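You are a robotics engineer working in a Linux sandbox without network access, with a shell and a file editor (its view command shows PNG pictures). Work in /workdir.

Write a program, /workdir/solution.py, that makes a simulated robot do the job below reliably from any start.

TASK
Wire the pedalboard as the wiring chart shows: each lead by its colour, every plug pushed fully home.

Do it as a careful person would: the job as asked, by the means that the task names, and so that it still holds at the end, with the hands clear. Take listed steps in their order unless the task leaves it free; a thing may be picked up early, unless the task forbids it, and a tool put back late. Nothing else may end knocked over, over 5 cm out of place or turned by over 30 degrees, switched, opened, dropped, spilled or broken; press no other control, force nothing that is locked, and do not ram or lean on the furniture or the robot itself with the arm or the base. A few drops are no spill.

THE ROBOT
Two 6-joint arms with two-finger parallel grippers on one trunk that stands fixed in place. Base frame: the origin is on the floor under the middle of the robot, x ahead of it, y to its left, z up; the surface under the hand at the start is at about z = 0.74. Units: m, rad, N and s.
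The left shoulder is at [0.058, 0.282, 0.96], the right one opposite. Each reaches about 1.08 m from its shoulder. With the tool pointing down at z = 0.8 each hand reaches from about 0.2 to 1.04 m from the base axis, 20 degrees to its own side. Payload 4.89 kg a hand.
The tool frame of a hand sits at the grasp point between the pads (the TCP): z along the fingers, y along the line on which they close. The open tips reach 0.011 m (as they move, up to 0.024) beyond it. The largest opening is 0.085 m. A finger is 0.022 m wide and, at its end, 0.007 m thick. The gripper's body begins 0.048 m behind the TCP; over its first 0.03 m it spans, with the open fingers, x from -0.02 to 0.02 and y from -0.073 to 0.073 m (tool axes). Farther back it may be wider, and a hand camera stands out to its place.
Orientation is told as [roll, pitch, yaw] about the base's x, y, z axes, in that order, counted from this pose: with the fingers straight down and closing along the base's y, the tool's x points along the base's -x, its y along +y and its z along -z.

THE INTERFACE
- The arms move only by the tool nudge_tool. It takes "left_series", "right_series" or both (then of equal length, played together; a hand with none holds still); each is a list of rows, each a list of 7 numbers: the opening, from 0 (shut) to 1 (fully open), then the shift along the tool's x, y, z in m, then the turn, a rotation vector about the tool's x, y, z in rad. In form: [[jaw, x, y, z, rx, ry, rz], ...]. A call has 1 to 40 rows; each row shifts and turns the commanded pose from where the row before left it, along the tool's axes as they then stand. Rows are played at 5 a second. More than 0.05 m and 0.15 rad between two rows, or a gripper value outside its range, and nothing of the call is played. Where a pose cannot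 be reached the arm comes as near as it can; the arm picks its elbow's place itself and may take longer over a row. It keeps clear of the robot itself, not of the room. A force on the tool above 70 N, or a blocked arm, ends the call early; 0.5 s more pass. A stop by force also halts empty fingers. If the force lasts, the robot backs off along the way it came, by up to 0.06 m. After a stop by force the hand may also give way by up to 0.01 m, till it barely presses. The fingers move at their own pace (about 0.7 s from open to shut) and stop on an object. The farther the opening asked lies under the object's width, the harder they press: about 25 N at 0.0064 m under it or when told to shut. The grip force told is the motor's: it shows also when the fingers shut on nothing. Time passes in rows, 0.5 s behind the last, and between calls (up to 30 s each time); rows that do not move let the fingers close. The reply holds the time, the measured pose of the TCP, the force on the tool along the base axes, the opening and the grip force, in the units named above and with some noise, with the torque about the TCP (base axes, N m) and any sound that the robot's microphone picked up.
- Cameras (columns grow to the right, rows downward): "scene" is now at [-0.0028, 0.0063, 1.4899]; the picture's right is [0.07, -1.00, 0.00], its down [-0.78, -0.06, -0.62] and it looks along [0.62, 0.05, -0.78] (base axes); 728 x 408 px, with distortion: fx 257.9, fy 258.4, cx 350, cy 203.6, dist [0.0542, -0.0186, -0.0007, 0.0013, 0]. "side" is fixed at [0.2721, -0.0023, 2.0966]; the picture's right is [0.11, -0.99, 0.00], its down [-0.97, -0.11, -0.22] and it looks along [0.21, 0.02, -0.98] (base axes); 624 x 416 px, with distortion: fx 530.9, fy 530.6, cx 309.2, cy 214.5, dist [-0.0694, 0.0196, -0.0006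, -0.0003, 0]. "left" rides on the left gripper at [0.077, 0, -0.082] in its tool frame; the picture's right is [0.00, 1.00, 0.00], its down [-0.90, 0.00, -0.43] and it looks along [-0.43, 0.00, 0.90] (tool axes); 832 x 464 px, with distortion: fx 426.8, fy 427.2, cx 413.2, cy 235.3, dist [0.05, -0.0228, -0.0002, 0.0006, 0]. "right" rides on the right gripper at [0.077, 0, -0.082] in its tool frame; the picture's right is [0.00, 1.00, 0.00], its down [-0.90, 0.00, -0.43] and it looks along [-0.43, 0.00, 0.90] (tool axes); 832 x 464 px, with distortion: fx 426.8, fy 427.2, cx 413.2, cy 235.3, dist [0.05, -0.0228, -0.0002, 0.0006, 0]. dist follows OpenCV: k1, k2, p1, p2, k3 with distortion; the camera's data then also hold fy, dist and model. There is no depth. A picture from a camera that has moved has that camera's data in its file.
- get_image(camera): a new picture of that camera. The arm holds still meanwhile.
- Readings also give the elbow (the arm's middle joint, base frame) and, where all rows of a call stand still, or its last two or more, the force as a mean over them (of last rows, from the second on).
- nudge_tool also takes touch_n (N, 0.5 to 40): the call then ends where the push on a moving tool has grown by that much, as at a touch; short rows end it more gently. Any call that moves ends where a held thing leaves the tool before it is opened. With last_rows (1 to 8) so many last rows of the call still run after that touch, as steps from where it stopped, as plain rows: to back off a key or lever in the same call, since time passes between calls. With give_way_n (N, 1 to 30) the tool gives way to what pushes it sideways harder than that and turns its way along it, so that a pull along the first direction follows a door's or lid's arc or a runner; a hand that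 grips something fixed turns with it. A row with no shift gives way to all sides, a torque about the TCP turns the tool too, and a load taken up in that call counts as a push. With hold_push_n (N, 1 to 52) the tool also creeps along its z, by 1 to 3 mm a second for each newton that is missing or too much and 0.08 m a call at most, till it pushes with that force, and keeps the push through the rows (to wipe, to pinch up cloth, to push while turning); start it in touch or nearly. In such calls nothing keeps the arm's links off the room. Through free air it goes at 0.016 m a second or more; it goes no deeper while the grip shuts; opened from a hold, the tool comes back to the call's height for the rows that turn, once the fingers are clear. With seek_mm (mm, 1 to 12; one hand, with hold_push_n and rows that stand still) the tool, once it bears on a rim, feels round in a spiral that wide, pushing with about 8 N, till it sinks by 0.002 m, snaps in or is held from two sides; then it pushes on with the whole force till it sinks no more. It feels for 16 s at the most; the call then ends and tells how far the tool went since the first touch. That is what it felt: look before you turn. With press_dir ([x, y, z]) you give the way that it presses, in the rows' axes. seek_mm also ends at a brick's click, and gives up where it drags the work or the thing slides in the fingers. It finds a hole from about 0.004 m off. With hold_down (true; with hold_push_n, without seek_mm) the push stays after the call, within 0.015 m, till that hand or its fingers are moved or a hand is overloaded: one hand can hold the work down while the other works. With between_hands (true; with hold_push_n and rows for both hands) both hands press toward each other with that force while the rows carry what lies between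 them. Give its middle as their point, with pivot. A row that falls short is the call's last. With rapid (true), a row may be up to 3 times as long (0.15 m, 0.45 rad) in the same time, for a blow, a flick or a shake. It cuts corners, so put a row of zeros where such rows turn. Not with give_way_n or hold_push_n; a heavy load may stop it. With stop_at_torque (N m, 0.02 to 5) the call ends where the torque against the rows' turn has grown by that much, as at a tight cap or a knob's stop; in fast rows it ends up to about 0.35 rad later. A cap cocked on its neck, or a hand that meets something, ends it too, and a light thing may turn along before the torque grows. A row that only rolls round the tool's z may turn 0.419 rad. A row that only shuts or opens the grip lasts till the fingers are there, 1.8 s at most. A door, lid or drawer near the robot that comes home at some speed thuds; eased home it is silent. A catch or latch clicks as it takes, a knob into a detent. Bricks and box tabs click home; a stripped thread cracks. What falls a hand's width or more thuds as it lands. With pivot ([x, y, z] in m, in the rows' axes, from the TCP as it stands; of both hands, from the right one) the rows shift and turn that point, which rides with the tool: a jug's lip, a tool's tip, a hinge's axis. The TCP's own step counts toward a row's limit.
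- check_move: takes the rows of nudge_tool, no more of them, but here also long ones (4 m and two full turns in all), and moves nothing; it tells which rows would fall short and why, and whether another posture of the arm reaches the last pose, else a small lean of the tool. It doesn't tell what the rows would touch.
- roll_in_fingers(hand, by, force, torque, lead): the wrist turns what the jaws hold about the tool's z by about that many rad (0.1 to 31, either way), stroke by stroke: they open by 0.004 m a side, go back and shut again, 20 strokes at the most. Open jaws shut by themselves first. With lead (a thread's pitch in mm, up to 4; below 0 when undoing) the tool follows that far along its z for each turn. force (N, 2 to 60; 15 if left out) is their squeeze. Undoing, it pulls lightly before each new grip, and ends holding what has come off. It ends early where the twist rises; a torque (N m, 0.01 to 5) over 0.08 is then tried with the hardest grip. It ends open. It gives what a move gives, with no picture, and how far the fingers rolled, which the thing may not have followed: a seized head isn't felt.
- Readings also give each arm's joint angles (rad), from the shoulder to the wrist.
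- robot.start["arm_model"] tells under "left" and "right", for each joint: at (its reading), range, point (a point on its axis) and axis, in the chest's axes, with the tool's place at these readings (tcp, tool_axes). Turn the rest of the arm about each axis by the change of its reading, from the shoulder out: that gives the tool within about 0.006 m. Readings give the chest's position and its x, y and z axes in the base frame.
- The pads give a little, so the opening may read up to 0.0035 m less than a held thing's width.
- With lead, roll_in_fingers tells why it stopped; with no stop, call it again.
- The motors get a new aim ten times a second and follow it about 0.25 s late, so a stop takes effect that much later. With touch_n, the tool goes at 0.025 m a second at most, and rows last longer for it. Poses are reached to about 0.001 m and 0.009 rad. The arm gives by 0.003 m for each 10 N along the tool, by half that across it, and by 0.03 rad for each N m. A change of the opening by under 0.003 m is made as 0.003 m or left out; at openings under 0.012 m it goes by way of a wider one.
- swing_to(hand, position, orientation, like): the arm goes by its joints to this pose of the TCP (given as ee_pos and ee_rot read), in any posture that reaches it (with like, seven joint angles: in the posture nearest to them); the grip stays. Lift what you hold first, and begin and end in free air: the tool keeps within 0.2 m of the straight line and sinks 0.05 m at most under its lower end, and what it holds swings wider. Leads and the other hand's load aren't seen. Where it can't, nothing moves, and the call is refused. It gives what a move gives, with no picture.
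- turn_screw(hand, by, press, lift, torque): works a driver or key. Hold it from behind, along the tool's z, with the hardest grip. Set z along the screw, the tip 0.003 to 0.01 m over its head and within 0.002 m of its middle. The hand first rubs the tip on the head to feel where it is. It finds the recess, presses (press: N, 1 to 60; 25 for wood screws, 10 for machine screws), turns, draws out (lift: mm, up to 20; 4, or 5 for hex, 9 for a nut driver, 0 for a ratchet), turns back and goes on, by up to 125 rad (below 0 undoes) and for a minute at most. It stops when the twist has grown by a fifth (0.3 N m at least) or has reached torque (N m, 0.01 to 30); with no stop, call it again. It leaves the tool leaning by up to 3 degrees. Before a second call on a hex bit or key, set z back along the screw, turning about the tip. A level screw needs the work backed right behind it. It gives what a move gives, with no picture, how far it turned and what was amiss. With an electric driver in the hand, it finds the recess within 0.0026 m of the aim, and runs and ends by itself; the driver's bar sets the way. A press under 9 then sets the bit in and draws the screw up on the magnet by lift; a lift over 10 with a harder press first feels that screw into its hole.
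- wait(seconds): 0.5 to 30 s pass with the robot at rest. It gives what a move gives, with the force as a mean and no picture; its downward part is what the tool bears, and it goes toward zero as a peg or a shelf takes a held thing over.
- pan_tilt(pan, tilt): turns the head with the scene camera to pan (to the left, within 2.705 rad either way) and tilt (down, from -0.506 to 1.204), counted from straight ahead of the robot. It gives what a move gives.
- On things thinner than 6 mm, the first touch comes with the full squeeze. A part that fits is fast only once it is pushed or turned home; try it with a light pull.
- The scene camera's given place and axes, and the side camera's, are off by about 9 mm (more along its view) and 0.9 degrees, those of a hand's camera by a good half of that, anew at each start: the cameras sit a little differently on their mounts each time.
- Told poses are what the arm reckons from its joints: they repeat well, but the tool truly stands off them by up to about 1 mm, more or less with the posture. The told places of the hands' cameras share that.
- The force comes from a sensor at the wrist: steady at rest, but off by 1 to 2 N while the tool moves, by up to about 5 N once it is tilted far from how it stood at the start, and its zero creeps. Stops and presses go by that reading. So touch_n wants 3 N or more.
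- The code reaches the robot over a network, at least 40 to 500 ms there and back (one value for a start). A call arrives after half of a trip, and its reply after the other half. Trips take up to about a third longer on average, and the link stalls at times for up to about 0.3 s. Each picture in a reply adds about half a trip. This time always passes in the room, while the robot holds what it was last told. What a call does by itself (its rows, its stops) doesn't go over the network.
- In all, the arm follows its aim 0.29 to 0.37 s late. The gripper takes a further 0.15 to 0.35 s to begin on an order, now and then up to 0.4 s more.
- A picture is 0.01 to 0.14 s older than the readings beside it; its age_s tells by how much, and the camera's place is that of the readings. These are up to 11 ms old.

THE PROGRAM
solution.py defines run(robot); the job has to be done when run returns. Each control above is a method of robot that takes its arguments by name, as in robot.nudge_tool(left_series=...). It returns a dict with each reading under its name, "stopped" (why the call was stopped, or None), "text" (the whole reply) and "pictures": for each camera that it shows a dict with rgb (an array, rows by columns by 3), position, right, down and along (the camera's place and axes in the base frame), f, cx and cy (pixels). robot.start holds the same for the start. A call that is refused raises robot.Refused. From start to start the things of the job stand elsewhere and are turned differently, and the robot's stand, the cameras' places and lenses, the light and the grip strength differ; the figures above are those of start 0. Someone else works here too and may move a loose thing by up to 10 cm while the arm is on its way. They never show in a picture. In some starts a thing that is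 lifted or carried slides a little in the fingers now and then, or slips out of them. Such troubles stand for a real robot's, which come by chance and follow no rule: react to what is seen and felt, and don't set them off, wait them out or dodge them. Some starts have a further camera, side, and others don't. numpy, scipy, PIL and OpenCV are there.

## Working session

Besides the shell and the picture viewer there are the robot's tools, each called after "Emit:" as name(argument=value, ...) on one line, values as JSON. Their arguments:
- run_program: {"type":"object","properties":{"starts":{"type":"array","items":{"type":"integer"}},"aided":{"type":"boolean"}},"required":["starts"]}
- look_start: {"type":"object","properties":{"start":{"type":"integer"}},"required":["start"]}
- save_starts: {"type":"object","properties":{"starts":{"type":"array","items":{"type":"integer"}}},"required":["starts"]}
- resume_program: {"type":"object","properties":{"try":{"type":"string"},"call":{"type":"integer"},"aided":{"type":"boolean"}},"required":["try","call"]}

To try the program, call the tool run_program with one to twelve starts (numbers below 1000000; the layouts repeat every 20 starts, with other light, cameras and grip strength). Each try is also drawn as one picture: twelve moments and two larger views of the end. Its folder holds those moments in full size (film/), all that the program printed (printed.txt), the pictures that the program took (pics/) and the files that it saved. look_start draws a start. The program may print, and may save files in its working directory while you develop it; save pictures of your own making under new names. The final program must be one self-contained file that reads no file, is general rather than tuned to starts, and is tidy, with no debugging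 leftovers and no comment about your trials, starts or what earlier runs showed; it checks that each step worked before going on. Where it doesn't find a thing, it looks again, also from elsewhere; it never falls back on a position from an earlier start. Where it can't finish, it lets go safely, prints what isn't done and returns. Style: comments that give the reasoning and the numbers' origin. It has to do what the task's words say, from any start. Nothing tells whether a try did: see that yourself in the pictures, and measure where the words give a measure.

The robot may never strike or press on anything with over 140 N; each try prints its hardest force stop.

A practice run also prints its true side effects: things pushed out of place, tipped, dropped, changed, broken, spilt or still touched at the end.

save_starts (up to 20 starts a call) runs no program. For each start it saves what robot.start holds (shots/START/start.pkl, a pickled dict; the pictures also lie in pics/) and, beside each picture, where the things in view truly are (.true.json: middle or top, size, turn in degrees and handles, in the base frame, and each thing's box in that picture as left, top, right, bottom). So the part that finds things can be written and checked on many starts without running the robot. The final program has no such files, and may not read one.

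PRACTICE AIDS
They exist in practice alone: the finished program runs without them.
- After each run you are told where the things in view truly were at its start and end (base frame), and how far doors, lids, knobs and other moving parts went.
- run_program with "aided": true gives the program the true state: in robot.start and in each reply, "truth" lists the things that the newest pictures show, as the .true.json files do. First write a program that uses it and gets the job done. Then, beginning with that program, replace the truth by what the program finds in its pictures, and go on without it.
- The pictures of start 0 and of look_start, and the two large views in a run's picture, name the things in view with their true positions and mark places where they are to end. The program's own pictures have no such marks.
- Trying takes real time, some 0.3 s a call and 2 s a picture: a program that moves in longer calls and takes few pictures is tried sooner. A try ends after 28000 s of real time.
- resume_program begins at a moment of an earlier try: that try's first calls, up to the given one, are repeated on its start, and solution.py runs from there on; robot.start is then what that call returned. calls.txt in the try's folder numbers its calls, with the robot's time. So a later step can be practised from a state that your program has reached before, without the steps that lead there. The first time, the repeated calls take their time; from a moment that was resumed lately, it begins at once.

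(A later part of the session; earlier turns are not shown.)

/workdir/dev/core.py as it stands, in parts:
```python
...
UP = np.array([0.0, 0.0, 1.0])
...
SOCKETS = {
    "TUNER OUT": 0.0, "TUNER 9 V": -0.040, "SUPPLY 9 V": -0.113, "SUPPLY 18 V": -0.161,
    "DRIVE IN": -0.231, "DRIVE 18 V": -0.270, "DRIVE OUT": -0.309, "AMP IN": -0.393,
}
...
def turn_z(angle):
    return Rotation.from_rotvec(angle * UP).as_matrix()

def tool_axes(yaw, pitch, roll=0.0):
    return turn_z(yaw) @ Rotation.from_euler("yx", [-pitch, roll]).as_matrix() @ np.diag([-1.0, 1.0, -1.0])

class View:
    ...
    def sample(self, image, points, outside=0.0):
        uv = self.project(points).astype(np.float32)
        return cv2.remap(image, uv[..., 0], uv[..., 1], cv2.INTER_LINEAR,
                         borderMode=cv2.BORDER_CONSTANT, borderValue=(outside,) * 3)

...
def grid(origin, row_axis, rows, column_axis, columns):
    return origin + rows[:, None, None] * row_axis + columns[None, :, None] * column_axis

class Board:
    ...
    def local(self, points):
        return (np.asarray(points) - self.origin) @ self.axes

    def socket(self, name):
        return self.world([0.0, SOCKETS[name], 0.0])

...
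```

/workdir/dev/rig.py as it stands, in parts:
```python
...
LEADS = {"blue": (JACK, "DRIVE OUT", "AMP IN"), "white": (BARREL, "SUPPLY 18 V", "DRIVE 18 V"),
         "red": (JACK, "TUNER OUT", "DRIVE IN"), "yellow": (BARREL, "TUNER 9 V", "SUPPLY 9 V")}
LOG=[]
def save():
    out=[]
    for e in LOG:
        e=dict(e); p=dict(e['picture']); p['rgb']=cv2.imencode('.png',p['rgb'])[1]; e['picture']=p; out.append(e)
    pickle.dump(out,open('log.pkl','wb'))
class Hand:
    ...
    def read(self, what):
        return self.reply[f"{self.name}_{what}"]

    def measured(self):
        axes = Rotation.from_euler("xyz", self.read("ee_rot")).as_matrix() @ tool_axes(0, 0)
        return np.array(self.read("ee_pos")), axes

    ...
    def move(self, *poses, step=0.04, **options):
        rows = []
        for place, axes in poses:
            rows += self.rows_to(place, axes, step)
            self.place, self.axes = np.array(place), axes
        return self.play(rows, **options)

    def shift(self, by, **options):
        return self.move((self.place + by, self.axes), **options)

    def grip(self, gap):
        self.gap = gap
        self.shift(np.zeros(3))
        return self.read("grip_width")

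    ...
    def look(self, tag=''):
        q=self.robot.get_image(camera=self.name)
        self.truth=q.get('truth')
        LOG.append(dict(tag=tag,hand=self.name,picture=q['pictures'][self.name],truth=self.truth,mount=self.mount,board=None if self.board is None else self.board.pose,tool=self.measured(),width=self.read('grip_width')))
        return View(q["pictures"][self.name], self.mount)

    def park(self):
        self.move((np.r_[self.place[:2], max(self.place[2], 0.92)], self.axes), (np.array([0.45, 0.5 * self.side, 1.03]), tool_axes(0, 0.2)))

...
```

```bash
cd /workdir; head -95 runs/004_start0/printed.txt | cut -c1-260 | grep -v -E "^    (shut|pre )"
```

```text
0.8565898914230681 [0.6954 0.22   0.7812 0.012 ]
left 4 [-0.      0.0029 -0.0019 -0.0032  0.0006  0.0009] [ 0.6898  0.2203  0.78   -0.0056] 0.02
left 6 [-0.0006  0.     -0.0065 -0.0029  0.      0.0019] [ 0.6843  0.2195  0.7801 -0.0052] 0.1
left 6 [-0.0014  0.0002 -0.0071 -0.001   0.0024 -0.    ] [ 0.6837  0.2195  0.78   -0.0034] 0.18
left 7 [-0.001   0.0006 -0.0074 -0.0008  0.0012  0.001 ] [ 0.6839  0.2195  0.7804 -0.0047] 0.2
left 5 [-0.0019  0.0007 -0.0072  0.0004  0.0037 -0.0015] [ 0.6832  0.2192  0.7802 -0.0012] 0.24
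right 7 [-0.      0.003  -0.0019 -0.0033  0.0021  0.0032] [ 0.6818  0.2215  0.78   -0.0002] 0.06
right 5 [-0.0006  0.0037 -0.0016 -0.0006  0.0015  0.0036] [ 0.6823  0.2207  0.7798 -0.0009] 0.07
right 6 [-0.0031  0.0035 -0.0017 -0.      0.0074 -0.0004] [0.68   0.2199 0.7795 0.0064] 0.09
right 6 [-0.0002  0.0049 -0.0023  0.     -0.0009  0.0057] [ 0.683   0.2205  0.7811 -0.0044] 0.19
right 3 [-0.0009  0.0047 -0.0024 -0.0009  0.0009  0.0038] [ 0.6822  0.2203  0.7812 -0.0015] 0.22
   b [ -72 -322  -34] 8 90 | b [ -56 -441  -34] 8 90 | r [-73 -81 -34] 6 90 | r [ -76 -199  -34] -1 90 | w [-115 -121  -35] -16 90 | w [-149 -241  -35] -21 90 | y [-37 -23 -35] 0 90 | y [ -40 -143  -35] -1 90
blue AMP IN right
    touch t 60.6 [0.6127, -0.222, 0.7652] [0.002, -0.201, 0.138] F [0.0, -0.4, 1.0] None w 0.0252 stopped in row 7 (right hand): the force on the tool changed by as much as was asked; the comma []
    want [ 0.6252 -0.1726  0.8003] [ 0.6816 -0.1727  0.7814] [([0.609, -0.101, 0.747], -82.0, 90), ([0.639, -0.173, 0.781], -90.0, 90)]
    in t 69.9 [0.645, -0.1726, 0.7999] [0.002, -0.199, -0.002] F [2.5, 0.0, -0.7] None w 0.0139 stopped in row 12 (right hand): the force on the tool changed by as much as was asked; the comm []
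    seek t 82.7 [0.6671, -0.1726, 0.8013] [-0.009, -0.042, 0.006] F [-1.5, -1.2, -0.4] [-9.0, -0.7, 0.57] w 0.0139 stopped in row 5 (right hand): it sank and bears again, or is held from two sides; the commande ['the right tool went since the first touch: [0.0
    nose [ 0.0027 -0.     -0.0018]
    pull t 84.1 [0.667, -0.1727, 0.8012] [-0.009, -0.045, 0.005] F [2.4, 0.1, -0.5] None w 0.0139  []
    true [(array([ -71.7, -320.4,  -34.2]), -92.0, 90), (array([  -5.6, -393.3,   -0.2]), -90.0, 90)]
   b [ -72 -320  -34] -2 90 | b [  -6 -393    0] 0 90 | r [-73 -81 -34] 6 90 | r [ -76 -199  -34] -1 90 | w [-115 -121  -35] -16 90 | w [-149 -241  -35] -21 90 | y [-37 -23 -35] 0 90 | y [ -40 -143  -35] -1 90
blue DRIVE OUT right
    touch t 110.0 [0.5972, -0.0995, 0.765] [0.0, -0.204, -0.032] F [0.3, 0.1, 1.2] None w 0.0248 stopped in row 7 (right hand): the force on the tool changed by as much as was asked; the comma []
    want [ 0.6261 -0.0886  0.8005] [ 0.6817 -0.0887  0.7812] [([0.638, -0.089, 0.781], -91.0, 90), ([0.676, -0.173, 0.781], -90.0, 90)]
    in t 119.1 [0.6449, -0.0886, 0.8005] [0.0, -0.197, -0.003] F [-1.1, 1.2, 0.6] None w 0.0139 stopped in row 12 (right hand): the force on the tool changed by as much as was asked; the comm []
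    seek t 124.6 [0.6664, -0.0885, 0.801] [-0.007, -0.103, -0.007] F [-2.2, -0.2, -0.6] [-11.47, 0.05, 1.49] w 0.0136 stopped in row 5 (right hand): it sank and bears again, or is held from two sides; the commande ['the right tool went since the first touch: [
    nose [ 0.0023 -0.0001 -0.0013]
    pull t 126.1 [0.6663, -0.0885, 0.8009] [-0.007, -0.107, -0.007] F [2.0, 0.2, -0.7] None w 0.0136  []
    true [(array([  -5.7, -309.3,   -0.2]), -90.0, 90), (array([  -5.6, -393.3,   -0.2]), -90.0, 90)]
   b [  -6 -309    0] 0 90 | b [  -6 -393    0] 0 90 | r [-73 -81 -34] 6 90 | r [ -76 -199  -34] -1 90 | w [-115 -121  -35] -16 90 | w [-149 -241  -35] -21 90 | y [-37 -23 -35] 0 90 | y [ -40 -143  -35] -1 90
white DRIVE 18 V right
    touch t 151.1 [0.5273, -0.0173, 0.7653] [-0.002, -0.197, -0.368] F [-0.4, -0.6, 1.6] None w 0.0228 stopped in row 7 (right hand): the force on the tool changed by as much as was asked; the comma []
    want [ 0.6463 -0.0496  0.8012] [ 0.6818 -0.0497  0.7815] [([0.574, 0.102, 0.746], -77.0, 90), ([0.652, -0.05, 0.781], -90.0, 91)]
    in t 160.6 [0.6564, -0.0496, 0.8009] [-0.002, -0.204, 0.004] F [-1.1, -0.1, 0.2] None w 0.0121 stopped in row 9 (right hand): the force on the tool changed by as much as was asked; the comma []
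    seek t 166.0 [0.666, -0.0496, 0.8024] [-0.004, -0.114, 0.0] F [-2.5, -0.5, -0.2] [-10.9, -0.48, 1.86] w 0.0121 stopped in row 5 (right hand): it sank and bears again, or is held from two sides; the commande ['the right tool went since the first touch: [0.0
    nose [ 0.0019 -0.     -0.0002]
    pull t 167.5 [0.666, -0.0496, 0.8023] [-0.003, -0.117, -0.002] F [2.2, 0.5, -1.0] None w 0.0121  []
    true [(array([-107. , -118.5,  -35.2]), -74.0, 90), (array([ -11.8, -270.3,   -0.2]), -91.0, 88)]
   b [  -6 -309    0] 0 90 | b [  -6 -393    0] 0 90 | r [-74 -80 -34] 5 90 | r [ -76 -199  -34] -1 90 | w [-107 -118  -35] 16 90 | w [ -12 -270    0] -1 88 | y [-37 -23 -35] 0 90 | y [ -40 -143  -35] -1 90
white SUPPLY 18 V left
    touch t 191.8 [0.5709, 0.101, 0.7656] [0.0, -0.206, 0.283] F [0.8, -0.4, 0.8] None w 0.0231 stopped in row 5 (left hand): the force on the tool changed by as much as was asked; the comman []
    want [0.6499 0.0582 0.802 ] [0.6831 0.0582 0.7818] [([0.653, 0.058, 0.781], -90.0, 89), ([0.67, -0.05, 0.781], -91.0, 89)]
    in t 200.2 [0.6565, 0.0587, 0.802] [0.004, -0.195, -0.002] F [0.4, -0.5, -0.5] None w 0.0116 stopped in row 6 (left hand): the force on the tool changed by as much as was asked; the comman []
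    seek t 206.0 [0.6702, 0.0585, 0.8027] [0.025, -0.042, 0.005] F [-1.0, 1.3, 0.1] [-11.28, 1.02, 1.44] w 0.0121 stopped in row 5 (left hand): it sank and bears again, or is held from two sides; the commanded ['the left tool went since the first touch: [0.011
    nose [ 0.0009  0.001  -0.0001]
    pull t 207.5 [0.6701, 0.0585, 0.8026] [0.024, -0.045, 0.005] F [2.9, 0.8, -0.5] None w 0.0121  []
    true [(array([ -13.1, -160.2,    1.8]), -90.0, 88), (array([ -12.9, -269.2,    0.8]), -91.0, 89)]
   b [  -6 -309    0] 0 90 | b [  -6 -393    0] 0 90 | r [-74 -80 -34] 5 90 | r [ -76 -199  -34] -1 90 | w [ -12 -161    1] 0 88 | w [ -12 -270    0] -1 89 | y [-37 -23 -35] 0 90 | y [ -40 -143  -35] -1 90
red DRIVE IN left
    touch t 233.2 [0.5924, 0.0222, 0.7656] [0.0, -0.199, -0.017] F [0.5, -0.4, 1.8] None w 0.0248 stopped in row 7 (left hand): the force on the tool changed by as much as was asked; the comman []
    want [ 0.6269 -0.0117  0.8014] [ 0.683  -0.0118  0.7818] [([0.609, 0.141, 0.747], -86.0, 90), ([0.64, -0.012, 0.781], -90.0, 90)]
    in t 241.8 [0.6351, -0.0118, 0.8011] [0.0, -0.201, 0.0] F [0.6, -0.6, -0.2] None w 0.0139 stopped in row 7 (left hand): the force on the tool changed by as much as was asked; the comman []
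    seek t 248.6 [0.6678, -0.0116, 0.8022] [0.033, -0.047, 0.002] F [-1.4, 0.3, 0.5] [-9.05, 0.71, 1.66] w 0.0139 stopped in row 5 (left hand): it sank and bears again, or is held from two sides; the commanded ['the left tool went since the first touch: [0.023
    nose [ 0.0016  0.001  -0.0004]
    pull t 250.0 [0.6677, -0.0115, 0.8021] [0.033, -0.051, 0.0] F [2.8, 0.1, -0.3] None w 0.0139  []
    true [(array([-74.2, -78.3, -33.2]), -81.0, 90), (array([  -7. , -230.2,    0.8]), -90.0, 90)]
   b [  -6 -309    0] 0 90 | b [  -6 -393    0] 0 90 | r [-73 -79 -34] 9 90 | r [  -6 -231    0] 0 90 | w [ -12 -161    1] 0 88 | w [ -12 -270    0] -1 89 | y [-37 -23 -35] 0 90 | y [ -40 -143  -35] -1 90
red TUNER OUT left
    touch t 275.6 [0.5971, 0.1391, 0.7654] [0.0, -0.202, 0.153] F [0.6, -0.1, 1.4] None w 0.0257 stopped in row 7 (left hand): the force on the tool changed by as much as was asked; the comman []
    want [0.6282 0.2193 0.8006] [0.6832 0.2192 0.7816] [([0.64, 0.22, 0.781], -90.0, 90), ([0.676, -0.011, 0.781], -90.0, 90)]
    in t 285.4 [0.6462, 0.2199, 0.8003] [0.002, -0.206, 0.003] F [3.0, 0.3, -0.1] None w 0.0139 stopped in row 11 (left hand): the force on the tool changed by as much as was asked; the comma []
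    seek t 297.2 [0.6679, 0.2193, 0.8013] [0.038, -0.051, -0.002] F [-0.8, 0.2, 0.3] [-9.39, 0.0, 0.94] w 0.0139 stopped in row 5 (left hand): it sank and bears again, or is held from two sides; the commanded ['the left tool went since the first touch: [0.0169
    nose [ 0.0007  0.0009 -0.0005]
    pull t 298.7 [0.6678, 0.2193, 0.8012] [0.038, -0.052, -0.002] F [2.9, 0.1, -0.8] None w 0.0139  []
    true [(array([-7.3,  0.8,  0.8]), -90.0, 90), (array([  -7. , -230.2,    0.8]), -90.0, 90)]
   b [  -6 -309    0] 0 90 | b [  -6 -393    0] 0 90 | r [-6  0  0] 0 90 | r [  -6 -231    0] 0 90 | w [ -12 -161    1] 0 88 | w [ -12 -270    0] -1 89 | y [-37 -23 -35] 0 90 | y [ -40 -143  -35] -1 90
yellow SUPPLY 9 V left
    touch t 323.4 [0.6358, 0.0776, 0.7899] [-0.002, -0.199, -0.021] F [0.5, 0.5, 1.1] None w 0.0228 stopped in row 8 (left hand): the force on the tool changed by as much as was asked; the comman []
    want [0.6476 0.1062 0.8259] [0.6831 0.1062 0.8061] [([0.645, 0.197, 0.746], -90.0, 90), ([0.642, 0.077, 0.746], -91.0, 90)]
    in t 333.0 [0.6655, 0.1052, 0.825] [0.003, -0.201, 0.002] F [0.6, 0.0, 0.9] None w 0.0  []
    seek t 350.7 [0.6711, 0.1054, 0.8274] [0.014, -0.049, 0.005] F [-9.9, 4.7, 4.2] [-9.57, 2.37, -0.19] w 0.0  ['the left tool went since the first touch: [0.0032, 0.0004, 0.0022]']
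    nose [ 0.0043 -0.0004  0.0247]
    pull t 352.1 [0.6709, 0.1048, 0.8269] [0.016, -0.054, 0.005] F [-3.8, 2.4, 2.5] None w 0.0  []
    true [(array([-38.2, -22.2, -34.2]), -90.0, 90), (array([ -41.1, -142.2,  -34.2]), -91.0, 90)]
   b [  -6 -309    0] 0 90 | b [  -6 -393    0] 0 90 | r [-6  0  0] 0 90 | r [  -6 -231    0] 0 90 | w [ -14 -161   -2] 0 95 | w [ -12 -270    0] -1 89 | y [-37 -23 -35] 0 90 | y [ -40 -143  -35] -1 90
yellow TUNER 9 V left
    touch t 376.8 [0.6376, 0.0762, 0.7973] [-0.012, -0.209, -0.021] F [-0.8, -0.6, 1.3] None w 0.0231 stopped in row 4 (left hand): the force on the tool changed by as much as was asked; the comman []
    want [0.6506 0.1792 0.8334] [0.6832 0.1792 0.8135] [([0.645, 0.197, 0.746], -90.0, 90), ([0.642, 0.077, 0.746], -91.0, 90)]
    in t 386.4 [0.669, 0.1798, 0.8336] [0.009, -0.201, -0.002] F [0.4, -0.6, 0.0] None w 0.0  []
```

View /workdir/runs/004_start0/film.png

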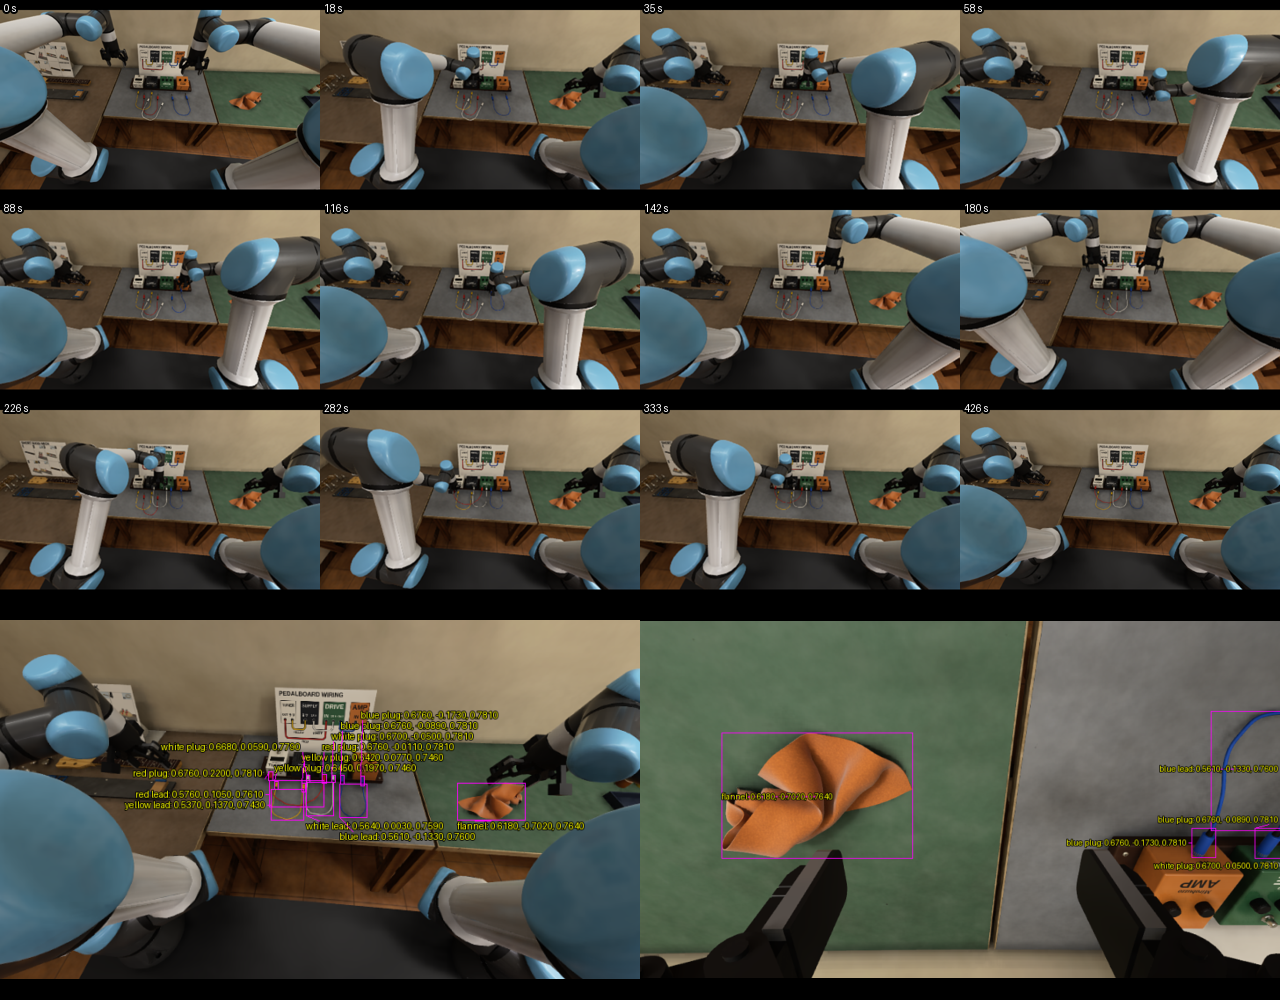

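```bash
cd /workdir; cat > dev/show.py <<'EOF'
import pickle,cv2,numpy as np,sys,glob
def load(run):
    f=glob.glob(f'/workdir/runs/{int(run):03d}_*/log.pkl')[0]
    L=pickle.load(open(f,'rb'))
    for e in L: e['picture']['rgb']=cv2.imdecode(e['picture']['rgb'],1)
    return L
def montage(ims,cols,path='v/a.png'):
    ims=list(ims)
    H=max(i.shape[0] for i in ims);W=max(i.shape[1] for i in ims)
    ims=[np.pad(i,((0,H-i.shape[0]),(0,W-i.shape[1]),(0,0))) for i in ims]
    while len(ims)%cols: ims.append(ims[0]*0)
    cv2.imwrite('/workdir/'+path,np.vstack([np.hstack(ims[i:i+cols]) for i in range(0,len(ims),cols)])[:,:,::-1])
def lab(im,t):
    im=np.ascontiguousarray(im); cv2.putText(im,t,(5,18),0,0.55,(255,255,0),1); return im
if __name__=='__main__':
    L=load(sys.argv[1])
    if len(sys.argv)==2: print(' '.join(f"{i}:{e['tag']}/{e['hand'][0]}" for i,e in enumerate(L)))
    else: montage([lab(L[int(i)]['picture']['rgb'][::-1,::-1],i+' '+L[int(i)]['tag']) for i in sys.argv[2:]],2)
EOF
python3 dev/show.py 4 | cut -c1-2000; python3 dev/show.py 4 10 11 64 65 66 68
```

```text
0:cal/l 1:cal/l 2:cal/l 3:cal/l 4:cal/l 5:cal/r 6:cal/r 7:cal/r 8:cal/r 9:cal/r 10:survey/l 11:survey/r 12:above blue/r 13:hover blue/r 14:straddle blue/r 15:shut blue/r 16:pre blue/r 17:home blue/r 18:after blue/r 19:survey/l 20:survey/r 21:above blue/r 22:hover blue/r 23:straddle blue/r 24:shut blue/r 25:pre blue/r 26:home blue/r 27:after blue/r 28:survey/l 29:survey/r 30:above white/r 31:hover white/r 32:straddle white/r 33:shut white/r 34:pre white/r 35:home white/r 36:after white/r 37:survey/l 38:survey/r 39:above white/l 40:hover white/l 41:straddle white/l 42:shut white/l 43:pre white/l 44:home white/l 45:after white/l 46:survey/l 47:survey/r 48:above red/l 49:hover red/l 50:straddle red/l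 51:shut red/l 52:pre red/l 53:home red/l 54:after red/l 55:survey/l 56:survey/r 57:above red/l 58:hover red/l 59:straddle red/l 60:shut red/l 61:pre red/l 62:home red/l 63:after red/l 64:survey/l 65:survey/r 66:above yellow/l 67:hover yellow/l 68:straddle yellow/l 69:shut yellow/l 70:pre yellow/l 71:home yellow/l 72:after yellow/l 73:survey/l 74:survey/r 75:above yellow/l 76:hover yellow/l 77:straddle yellow/l 78:shut yellow/l 79:pre yellow/l 80:home yellow/l 81:after yellow/l 82:survey/l 83:survey/r
```

View /workdir/v/a.png

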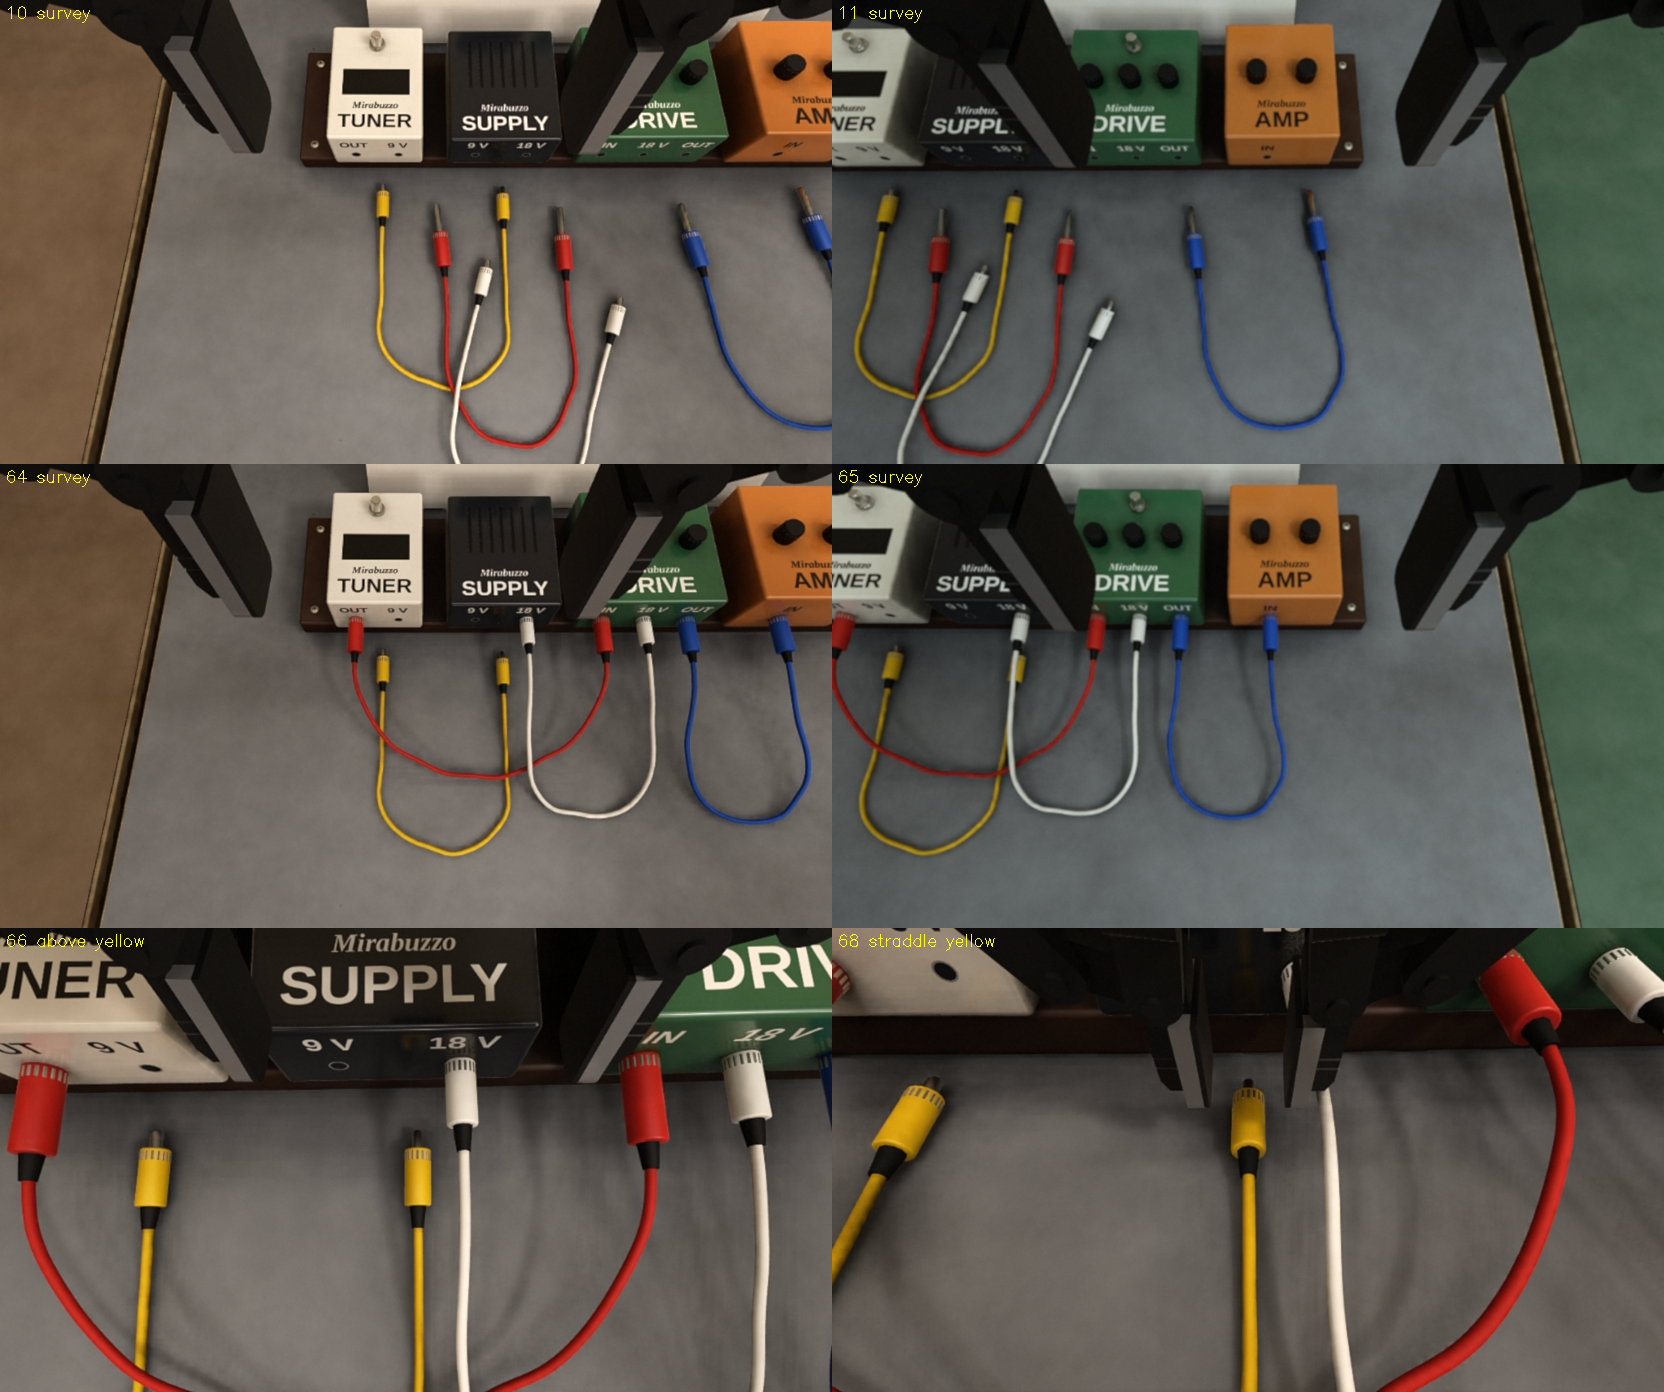

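```bash
cd /workdir; python3 -c "
import sys; sys.path.insert(0,'dev')
from show import *
L=load(4)
montage([lab(cv2.resize(L[i]['picture']['rgb'][::-1,::-1][20:290,350:485],None,fx=2,fy=2,interpolation=cv2.INTER_CUBIC),L[i]['tag']) for i in [15,16,17,33,34,35,42,43,44,60,61,62]],6)
"
```

```text
(no output)
```

View /workdir/v/a.png

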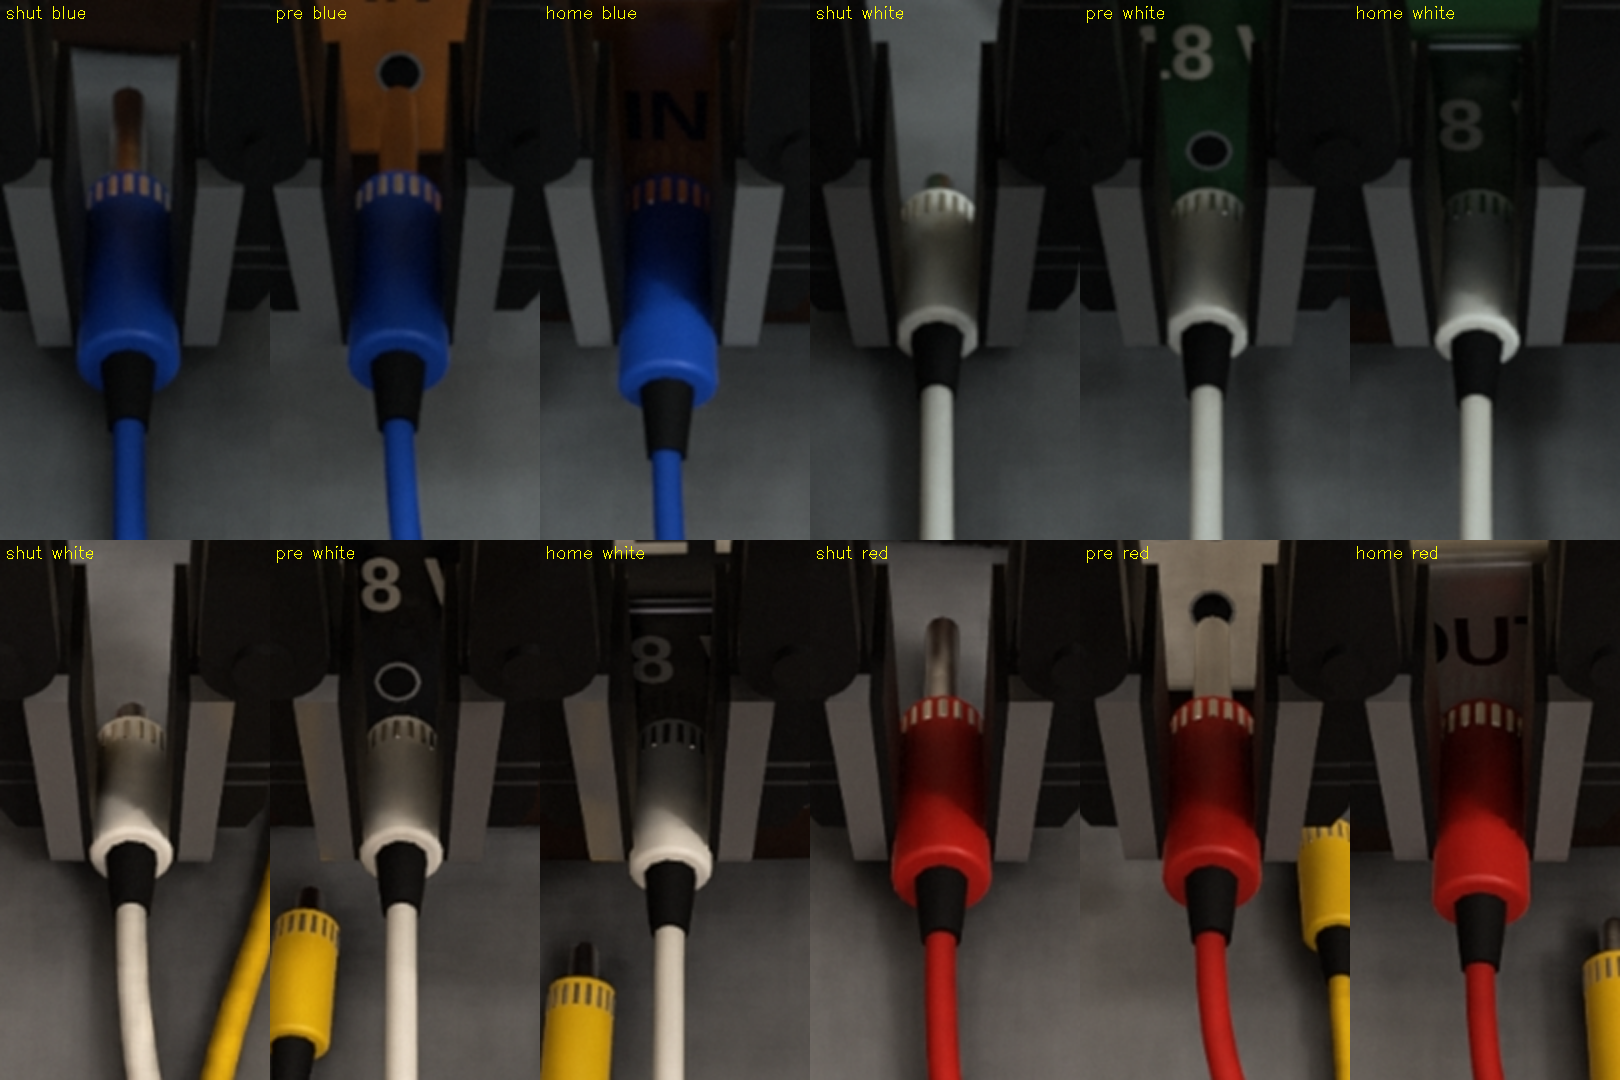

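```bash
cd /workdir; cat > solution.py <<'EOF'
import sys; sys.path.insert(0,'/workdir/dev')
from rig import *
PITCH=0.2
def run(robot):
    try: job(robot)
    finally: save()
def job(robot):
    L,R=Hand(robot,'left'),Hand(robot,'right')
    b=Board(0.6817,0.2203,0.7812,0.0); h=R
    R.mount=np.array([-0.0011,0.0052,-0.0028,0.0005,0.002,0.0028]); L.mount=np.array([-0.0019,0.0007,-0.0072,0.0004,0.0037,-0.0015])
    # finger outline
    R.move((np.array([0.55,-0.08,0.93]),tool_axes(np.pi/2,0)))
    L.move((np.array([0.55,0.10,0.96]),tool_axes(-np.pi/2,1.13)))
    for g in (0.024,0.013):
        R.grip(g); L.look('outline'); LOG[-1]['other']=R.measured()
    R.move((np.array([0.55,-0.08,0.93]),tool_axes(0,0))); L.look('outline'); LOG[-1]['other']=R.measured()
    L.move((np.array([0.55,0.25,0.96]),tool_axes(-np.pi/2,1.13)))
    L.park()
    for colour,c,yaw,sock in (('blue',[0.610,-0.102,0.747],8,'DRIVE OUT'),('white',[0.533,-0.020,0.746],-21,'DRIVE 18 V')):
        kind=LEADS[colour][0]
        yaw=np.radians(yaw); a=turn_z(yaw)[:,0]
        nose=np.array(c)+a*((kind.pin+kind.body+0.010)/2-kind.pin)
        G=nose-a*0.016
        A=tool_axes(yaw,PITCH); h.gap=2*kind.radius+0.011
        tcp=G-A[:,2]*0.0195
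        h.move((tcp+UP*0.06,A),(tcp+UP*0.007,A))
        h.shift(-UP*0.016,step=0.002,touch_n=4); zt=h.place[2]
        h.shift(UP*0.0015); h.grip(0)
        p,Am=h.measured(); nose[2]=0.74+kind.radius
        held=Am.T@(nose-p); held[1]=0
        A=tool_axes(b.yaw,PITCH); S=b.socket(sock)
        pre=S-b.inward*(kind.pin+0.005)-A@held
        h.move((np.r_[h.place[:2],pre[2]+0.025],h.axes),(pre+UP*0.025,A),(pre,A),step=0.02)
        def tip():
            p,Am=h.measured(); return np.round((b.local(p+Am@held+(Am@A.T@b.inward)*kind.pin)-[0,SOCKETS[sock],0])*1000,1)
        for dy,dz in ((0,0),(1,0),(2,0),(3,0),(-2,0),(0,1),(0,2),(0,3),(0,-1),(0,-2),(0,-3)):
            o=np.array([0,dy,dz])/1000
            h.move((pre+o,A)); t0=tip()
            h.shift(b.inward*(0.005+min(0.012,kind.pin-0.004)),step=0.001,touch_n=7)
            print(colour,(dy,dz),t0,'->',tip(),h.read('wrist_force'),bool(h.reply['stopped']),'snap' in h.reply['text'])
            h.move((pre+o,A),step=0.005)
        h.move((pre,A)); h.look('pre '+colour)
        h.shift(b.inward*0.004)
        for i in range(int(kind.pin*1000)+7):
            h.shift(b.inward*0.001); print('  ',i,tip(),h.read('wrist_force'),h.read('ee_rot'),'snap' in h.reply['text'],h.reply['stopped'])
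        h.look('home '+colour); print([(t['centre'],t['yaw'],t['tilt']) for t in h.truth if t['name']==colour+' plug'])
        for i in range(12):
            h.shift(-b.inward*0.001); print('  -',i,tip(),h.read('wrist_force'),[l for l in h.reply['text'].split('\n') if 'heard' in l],h.reply['stopped'])
        h.look('pulled '+colour); print([(t['centre'],t['yaw'],t['tilt']) for t in h.truth if t['name']==colour+' plug'])
        h.shift(b.inward*0.012,step=0.001,touch_n=30); print('again',tip(),h.read('wrist_force'),[l for l in h.reply['text'].split('\n') if 'heard' in l],h.reply['stopped'])
        h.look('home '+colour); print([(t['centre'],t['yaw'],t['tilt']) for t in h.truth if t['name']==colour+' plug'])
        h.grip(2*kind.radius+0.008); h.shift(UP*0.06)
EOF
```

```text
(no output)
```

Emit:
run_program(starts=[0], aided=true)

```text
start 0: the program ran to its end; ended at 278 s after 182 calls; force stops 0; side effects: none; picture: runs/005_start0/film.png
truly, at the start (base frame, m): yellow lead middle [0.537, 0.137, 0.743]; yellow plug middle [0.645, 0.197, 0.746], turned -90.0 degrees; yellow plug middle [0.642, 0.077, 0.746], turned -91.0 degrees; red lead middle [0.49, 0.078, 0.744]; red plug middle [0.609, 0.139, 0.747], turned -84.0 degrees; red plug middle [0.606, 0.021, 0.747], turned -91.0 degrees; white lead middle [0.448, 0.072, 0.745]; white plug middle [0.567, 0.099, 0.746], turned -106.0 degrees; white plug middle [0.533, -0.02, 0.746], turned -111.0 degrees; blue lead middle [0.503, -0.178, 0.743]; blue plug middle [0.61, -0.102, 0.747], turned -82.0 degrees; blue plug middle [0.626, -0.221, 0.747], turned -82.0 degrees
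truly, at the end (base frame, m): yellow lead middle [0.537, 0.137, 0.743]; yellow plug middle [0.645, 0.197, 0.746], turned -90.0 degrees; yellow plug middle [0.642, 0.077, 0.746], turned -90.0 degrees; red lead middle [0.49, 0.079, 0.744]; red plug middle [0.608, 0.14, 0.747], turned -88.0 degrees; red plug middle [0.606, 0.021, 0.747], turned -90.0 degrees; white lead middle [0.528, -0.009, 0.754]; white plug middle [0.577, 0.102, 0.746], turned -65.0 degrees; white plug middle [0.67, -0.05, 0.781], turned -90.0 degrees; blue lead middle [0.539, -0.141, 0.753]; blue plug middle [0.676, -0.089, 0.781], turned -90.0 degrees; blue plug middle [0.628, -0.222, 0.747], turned -93.0 degrees; wiring chart middle [0.907, 0.005, 0.885], turned -90.0 degrees
) [-4.3 -2.1  3. ] -> [ 1.9 -1.5  2.3] [-0.6, 0.2, -0.6] True False
white (0, 3) [-4.6 -0.4  3.4] -> [ 1.7 -0.1  3.5] [-1.1, -0.3, -0.5] True False
white (0, -1) [-4.6  0.2 -1.6] -> [ 2.  -0.  -0.6] [-0.3, 0.0, 2.7] True False
white (0, -2) [-5.1  0.1 -2.2] -> [ 2.8  0.2 -2.2] [-0.4, 0.3, -0.1] True False
white (0, -3) [-4.7 -0.3 -3. ] -> [ 2.   0.  -3.1] [-0.9, 0.2, 0.1] True False
   0 [ 0.4  0.1 -0.3] [-0.6, 0.2, -0.1] [0.003, -0.201, 0.0] False None
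   1 [ 1.4  0.3 -0.1] [-0.7, 0.3, 0.0] [0.003, -0.201, 0.0] False None
   2 [ 2.1  0.  -0.6] [-1.4, -0.5, -0.1] [0.003, -0.201, -0.002] False None
   3 [ 2.4  0.  -0.4] [-2.4, -0.3, 0.0] [0.003, -0.199, -0.002] False None
   4 [ 2.9  0.  -0.3] [-3.5, -0.6, 0.1] [0.003, -0.199, -0.002] False None
   5 [ 3.7 -0.3 -0.3] [-5.0, -0.5, 0.9] [0.001, -0.197, -0.002] False None
   6 [ 4.3  0.1 -0.3] [-5.9, -0.8, 1.0] [0.001, -0.197, -0.002] False None
   7 [ 5.3 -0.1 -0.3] [-7.3, -1.9, 1.2] [0.001, -0.195, -0.002] False None
   8 [ 5.7 -0.1 -0.3] [-9.0, -2.2, 1.4] [0.001, -0.193, -0.002] False None
   9 [ 5.8 -0.  -0.2] [-9.7, -1.8, 1.5] [0.001, -0.193, -0.002] False None
   10 [ 6.5  0.  -0.5] [-12.2, -2.4, 2.0] [0.0, -0.192, -0.002] False None
   11 [ 7.1  0.1 -0.3] [-14.5, -3.4, 2.7] [0.0, -0.19, -0.002] False None
   12 [ 7.2  0.1 -0.3] [-15.8, -1.0, 2.5] [0.002, -0.188, 0.0] False None
   13 [10.7 -0.1 -0.5] [-9.5, -1.2, 1.7] [0.003, -0.194, 0.0] True None
   14 [11.  -0.1 -0.5] [-9.6, -2.1, 2.6] [0.002, -0.194, -0.002] False None
   15 [11.2 -0.1 -0.5] [-13.1, -2.3, 3.5] [0.0, -0.192, 0.0] False None
   16 [11.2 -0.1 -0.6] [-15.8, -0.9, 3.7] [0.002, -0.19, 0.002] False None
[([0.577, 0.102, 0.746], -65.0, 89), ([0.67, -0.05, 0.781], -90.0, 89)]
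  - 0 [11.2 -0.  -0.6] [-13.4, -2.6, 3.2] [] None
  - 1 [11.2 -0.  -0.6] [-10.5, -2.2, 2.4] [] None
  - 2 [11.2 -0.  -0.6] [-7.7, -1.4, 2.0] [] None
  - 3 [11.2 -0.  -0.5] [-4.2, -1.1, 1.1] [] None
  - 4 [11.2 -0.1 -0.6] [-1.0, -0.2, 0.1] [] None
  - 5 [11.2 -0.1 -0.6] [2.1, 0.5, -0.4] [] None
  - 6 [11.2 -0.  -0.5] [5.0, 1.0, -0.9] [] None
  - 7 [11.2 -0.2 -0.4] [7.9, 1.7, -1.4] [] None
  - 8 [10.3 -0.1 -0.3] [8.6, 1.6, -1.9] [] None
  - 9 [ 9.7 -0.1 -0.4] [8.8, 2.1, -1.8] [] None
  - 10 [ 8.5 -0.1 -0.3] [9.0, 2.0, -1.9] [] None
  - 11 [ 5.5 -0.2 -0.2] [2.0, 1.5, -1.4] [] None
[([0.577, 0.102, 0.746], -65.0, 89), ([0.663, -0.05, 0.781], -90.0, 90)]
again [11.2  0.  -0.5] [-14.3, -2.6, 3.7] [] None
[([0.577, 0.102, 0.746], -65.0, 89), ([0.67, -0.05, 0.781], -90.0, 89)]
```

```bash
cd /workdir; head -72 runs/005_start0/printed.txt | cut -c1-130 | awk 'NR<=11 || NR>=24 || NR%3==0'; python3 -c "
import sys; sys.path.insert(0,'dev')
from show import *
from core import *
L=load(5)
ims=[]
for i,e in enumerate(L[:3]):
    p,A=e['other']; v=View(e['picture'],e['mount'])
    ax=A[:,1] if i<2 else A[:,0]
    zs=np.arange(-0.11,0.035,0.00025); ys=np.arange(-0.07,0.07,0.00025)
    off=(0.011 if i<2 else 0.015)*np.array([0,1.,0])
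    im=(255*(v.sample(v.rgb,grid(p+off,A[:,2],zs,ax,ys))/255.)**0.55).astype(np.uint8)
    for k in range(0,len(zs),40): im[k,::3]=(255,255,0) if abs(zs[k])>1e-4 else (255,0,0)
    for k in range(0,len(ys),40): im[::3,k]=(255,255,0) if abs(ys[k])>1e-4 else (255,0,0)
    ims.append(im)
montage(ims,3)
"
```

```text
blue (0, 0) [-5.4  0.4  0.6] -> [10.7  0.3 -0.7] [-1.0, -0.4, -0.3] False False
blue (1, 0) [-5.7  1.1  0. ] -> [10.9  0.4 -0.4] [-1.1, -3.9, 0.6] False False
blue (2, 0) [-6.2  2.2 -0.8] -> [ 3.6  1.2 -0.8] [-0.6, -0.1, 0.5] True False
blue (3, 0) [-5.4  3.9 -0.3] -> [ 1.8  4.6 -0.3] [-0.4, 0.3, 0.0] True False
blue (-2, 0) [-4.4 -2.6 -0.4] -> [ 2.7 -2.  -0.5] [-0.7, 0.4, 0.1] True False
blue (0, 1) [-5.4 -0.9  1. ] -> [11.  -0.1  0.4] [-2.2, 3.2, -2.3] False False
blue (0, 2) [-5.1 -0.7  2.1] -> [10.4 -0.1  1.6] [-2.5, 2.5, -0.1] False False
blue (0, 3) [-5.8 -0.6  2.6] -> [10.1 -0.2  1.8] [-2.0, 3.2, -1.7] False False
blue (0, -1) [-6.2 -1.  -1.6] -> [ 1.6 -0.9 -2.1] [-1.4, 0.0, -0.1] True False
blue (0, -2) [-5.2  0.2 -1.7] -> [ 1.6  0.7 -2.2] [-1.5, 0.9, 0.3] True False
blue (0, -3) [-4.9 -0.3 -2.7] -> [ 1.6 -0.  -2.7] [-1.0, 0.7, 0.0] True False
   0 [-0.1 -0.   0.4] [0.1, -0.1, 0.0] [-0.005, -0.204, 0.0] False None
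   3 [ 3.  -0.2  0.1] [-0.6, 0.1, -0.2] [-0.005, -0.204, 0.0] False None
   6 [ 3.5 -0.2  0.5] [-9.9, -0.8, 4.4] [-0.007, -0.201, 0.0] False None
   9 [ 3.6 -0.1  0.2] [-18.4, -0.2, 6.1] [-0.005, -0.194, 0.002] False None
   12 [11.8  0.1  0.6] [-2.8, 0.3, 0.3] [-0.005, -0.205, 0.0] False None
   13 [12.5  0.1  0.5] [-3.6, 0.7, 0.5] [-0.005, -0.203, 0.002] False None
   14 [13.4  0.   0.6] [-5.5, 1.2, 1.1] [-0.003, -0.201, 0.0] False None
   15 [13.7  0.   0.5] [-6.7, 1.9, 1.2] [-0.002, -0.197, -0.004] False None
   16 [16.2 -0.   0.4] [-3.4, 2.5, 2.3] [-0.002, -0.203, -0.003] False None
   17 [16.4  0.   0.4] [-3.6, 2.9, 0.5] [-0.002, -0.201, -0.002] False None
   18 [17.5  0.2  0.3] [-3.5, 2.8, -0.3] [-0.001, -0.199, -0.003] False None
   19 [18.8 -0.1  0.3] [-3.5, 2.6, -0.4] [-0.001, -0.199, -0.003] False None
   20 [19.  -0.1  0.3] [-7.0, 1.9, 0.1] [-0.001, -0.199, -0.003] False None
   21 [19.1 -0.1  0.2] [-10.4, 1.4, 0.4] [-0.002, -0.196, -0.003] False None
   22 [20.  0.  0.] [-11.5, 0.9, 0.6] [-0.004, -0.196, -0.003] False None
   23 [20.3  0.   0.2] [-12.4, 0.9, 0.8] [-0.004, -0.194, -0.003] False None
   24 [20.6  0.   0.2] [-13.0, 1.0, 1.2] [-0.004, -0.194, -0.003] False None
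   25 [21.2 -0.  -0.1] [-14.0, 0.9, 1.1] [-0.003, -0.192, -0.003] False None
   26 [21.4 -0.  -0.2] [-15.3, 1.0, 1.9] [-0.003, -0.19, -0.003] False None
   27 [24.5  0.1 -0.2] [-9.4, 1.2, 0.8] [-0.003, -0.194, -0.003] False None
   28 [25.9  0.1 -0.2] [-9.6, 1.5, 1.5] [-0.003, -0.194, -0.003] False None
   29 [27.   0.1 -0.3] [-9.4, 1.4, 1.4] [-0.003, -0.194, -0.003] False None
   30 [28.2 -0.  -0.5] [-9.7, 1.1, 1.3] [-0.003, -0.194, -0.003] False None
   31 [28.2 -0.2 -0.4] [-9.3, 1.5, 1.3] [-0.004, -0.195, -0.003] False None
   32 [29.8 -0.1 -0.2] [-9.9, 1.4, 1.0] [-0.004, -0.195, -0.003] False None
   33 [31.3 -0.2 -0.5] [-9.3, 1.3, 0.7] [-0.004, -0.195, -0.003] True None
   34 [31.8  0.  -0.5] [-11.9, 0.8, 1.7] [-0.004, -0.194, -0.003] False None
   35 [31.9 -0.1 -0.4] [-13.6, 0.5, 2.0] [-0.004, -0.194, -0.003] False None
   36 [31.9 -0.  -0.6] [-17.3, 0.0, 2.5] [-0.003, -0.19, -0.003] False None
[([0.676, -0.089, 0.781], -90.0, 90), ([0.628, -0.222, 0.747], -93.0, 90)]
  - 0 [31.9 -0.  -0.6] [-13.6, 0.1, 1.4] [] None
  - 1 [31.9 -0.1 -0.5] [-10.9, 0.9, 1.5] [] None
  - 2 [32.  -0.  -0.5] [-7.4, 1.6, 0.6] [] None
  - 3 [31.9 -0.2 -0.5] [-4.2, 2.6, 0.1] [] None
  - 4 [31.9 -0.1 -0.4] [-1.3, 0.2, -0.1] [] None
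  - 5 [31.9 -0.  -0.4] [2.7, 0.2, -0.8] [] None
  - 6 [31.8 -0.1 -0.4] [5.1, 1.3, -1.1] [] None
  - 7 [31.9 -0.1 -0.3] [8.2, 1.9, -2.0] [] None
  - 8 [30.6  0.1 -0.1] [8.8, 2.1, -3.2] [] None
  - 9 [29.5 -0.  -0.2] [8.8, 2.3, -2.6] [] None
  - 10 [29.4 -0.  -0.2] [8.4, 2.1, -2.2] [] None
  - 11 [28.5 -0.  -0.3] [8.7, 2.2, -1.9] [] None
[([0.672, -0.089, 0.781], -90.0, 90), ([0.628, -0.222, 0.747], -93.0, 90)]
again [32.   0.  -0.4] [-15.8, -0.5, 2.7] [] None
[([0.676, -0.089, 0.781], -90.0, 90), ([0.628, -0.222, 0.747], -93.0, 90)]
white (0, 0) [-4.7 -0.1 -0.1] -> [ 4.3 -0.1 -0.3] [-6.3, -1.0, 0.9] False False
white (1, 0) [-4.4  1.4 -0.2] -> [ 1.9  0.  -0.3] [-0.1, -1.5, 1.0] True False
white (2, 0) [-5.   3.3  0. ] -> [ 2.3  2.2 -1. ] [-0.7, -0.5, 0.0] True False
white (3, 0) [-5.3  4.   0.7] -> [1.8 4.  0.2] [-0.7, 0.0, 0.3] True False
white (-2, 0) [-5.6 -1.7 -0. ] -> [ 3.9  0.1 -0.3] [-1.0, 2.7, 0.3] True False
white (0, 1) [-5.1 -2.4  1.4] -> [ 2.4 -0.3 -0.2] [-0.6, 3.7, -1.4] True False
white (0, 2) [-4.3 -2.1  3. ] -> [ 1.9 -1.5  2.3] [-0.6, 0.2, -0.6] True False
white (0, 3) [-4.6 -0.4  3.4] -> [ 1.7 -0.1  3.5] [-1.1, -0.3, -0.5] True False
```

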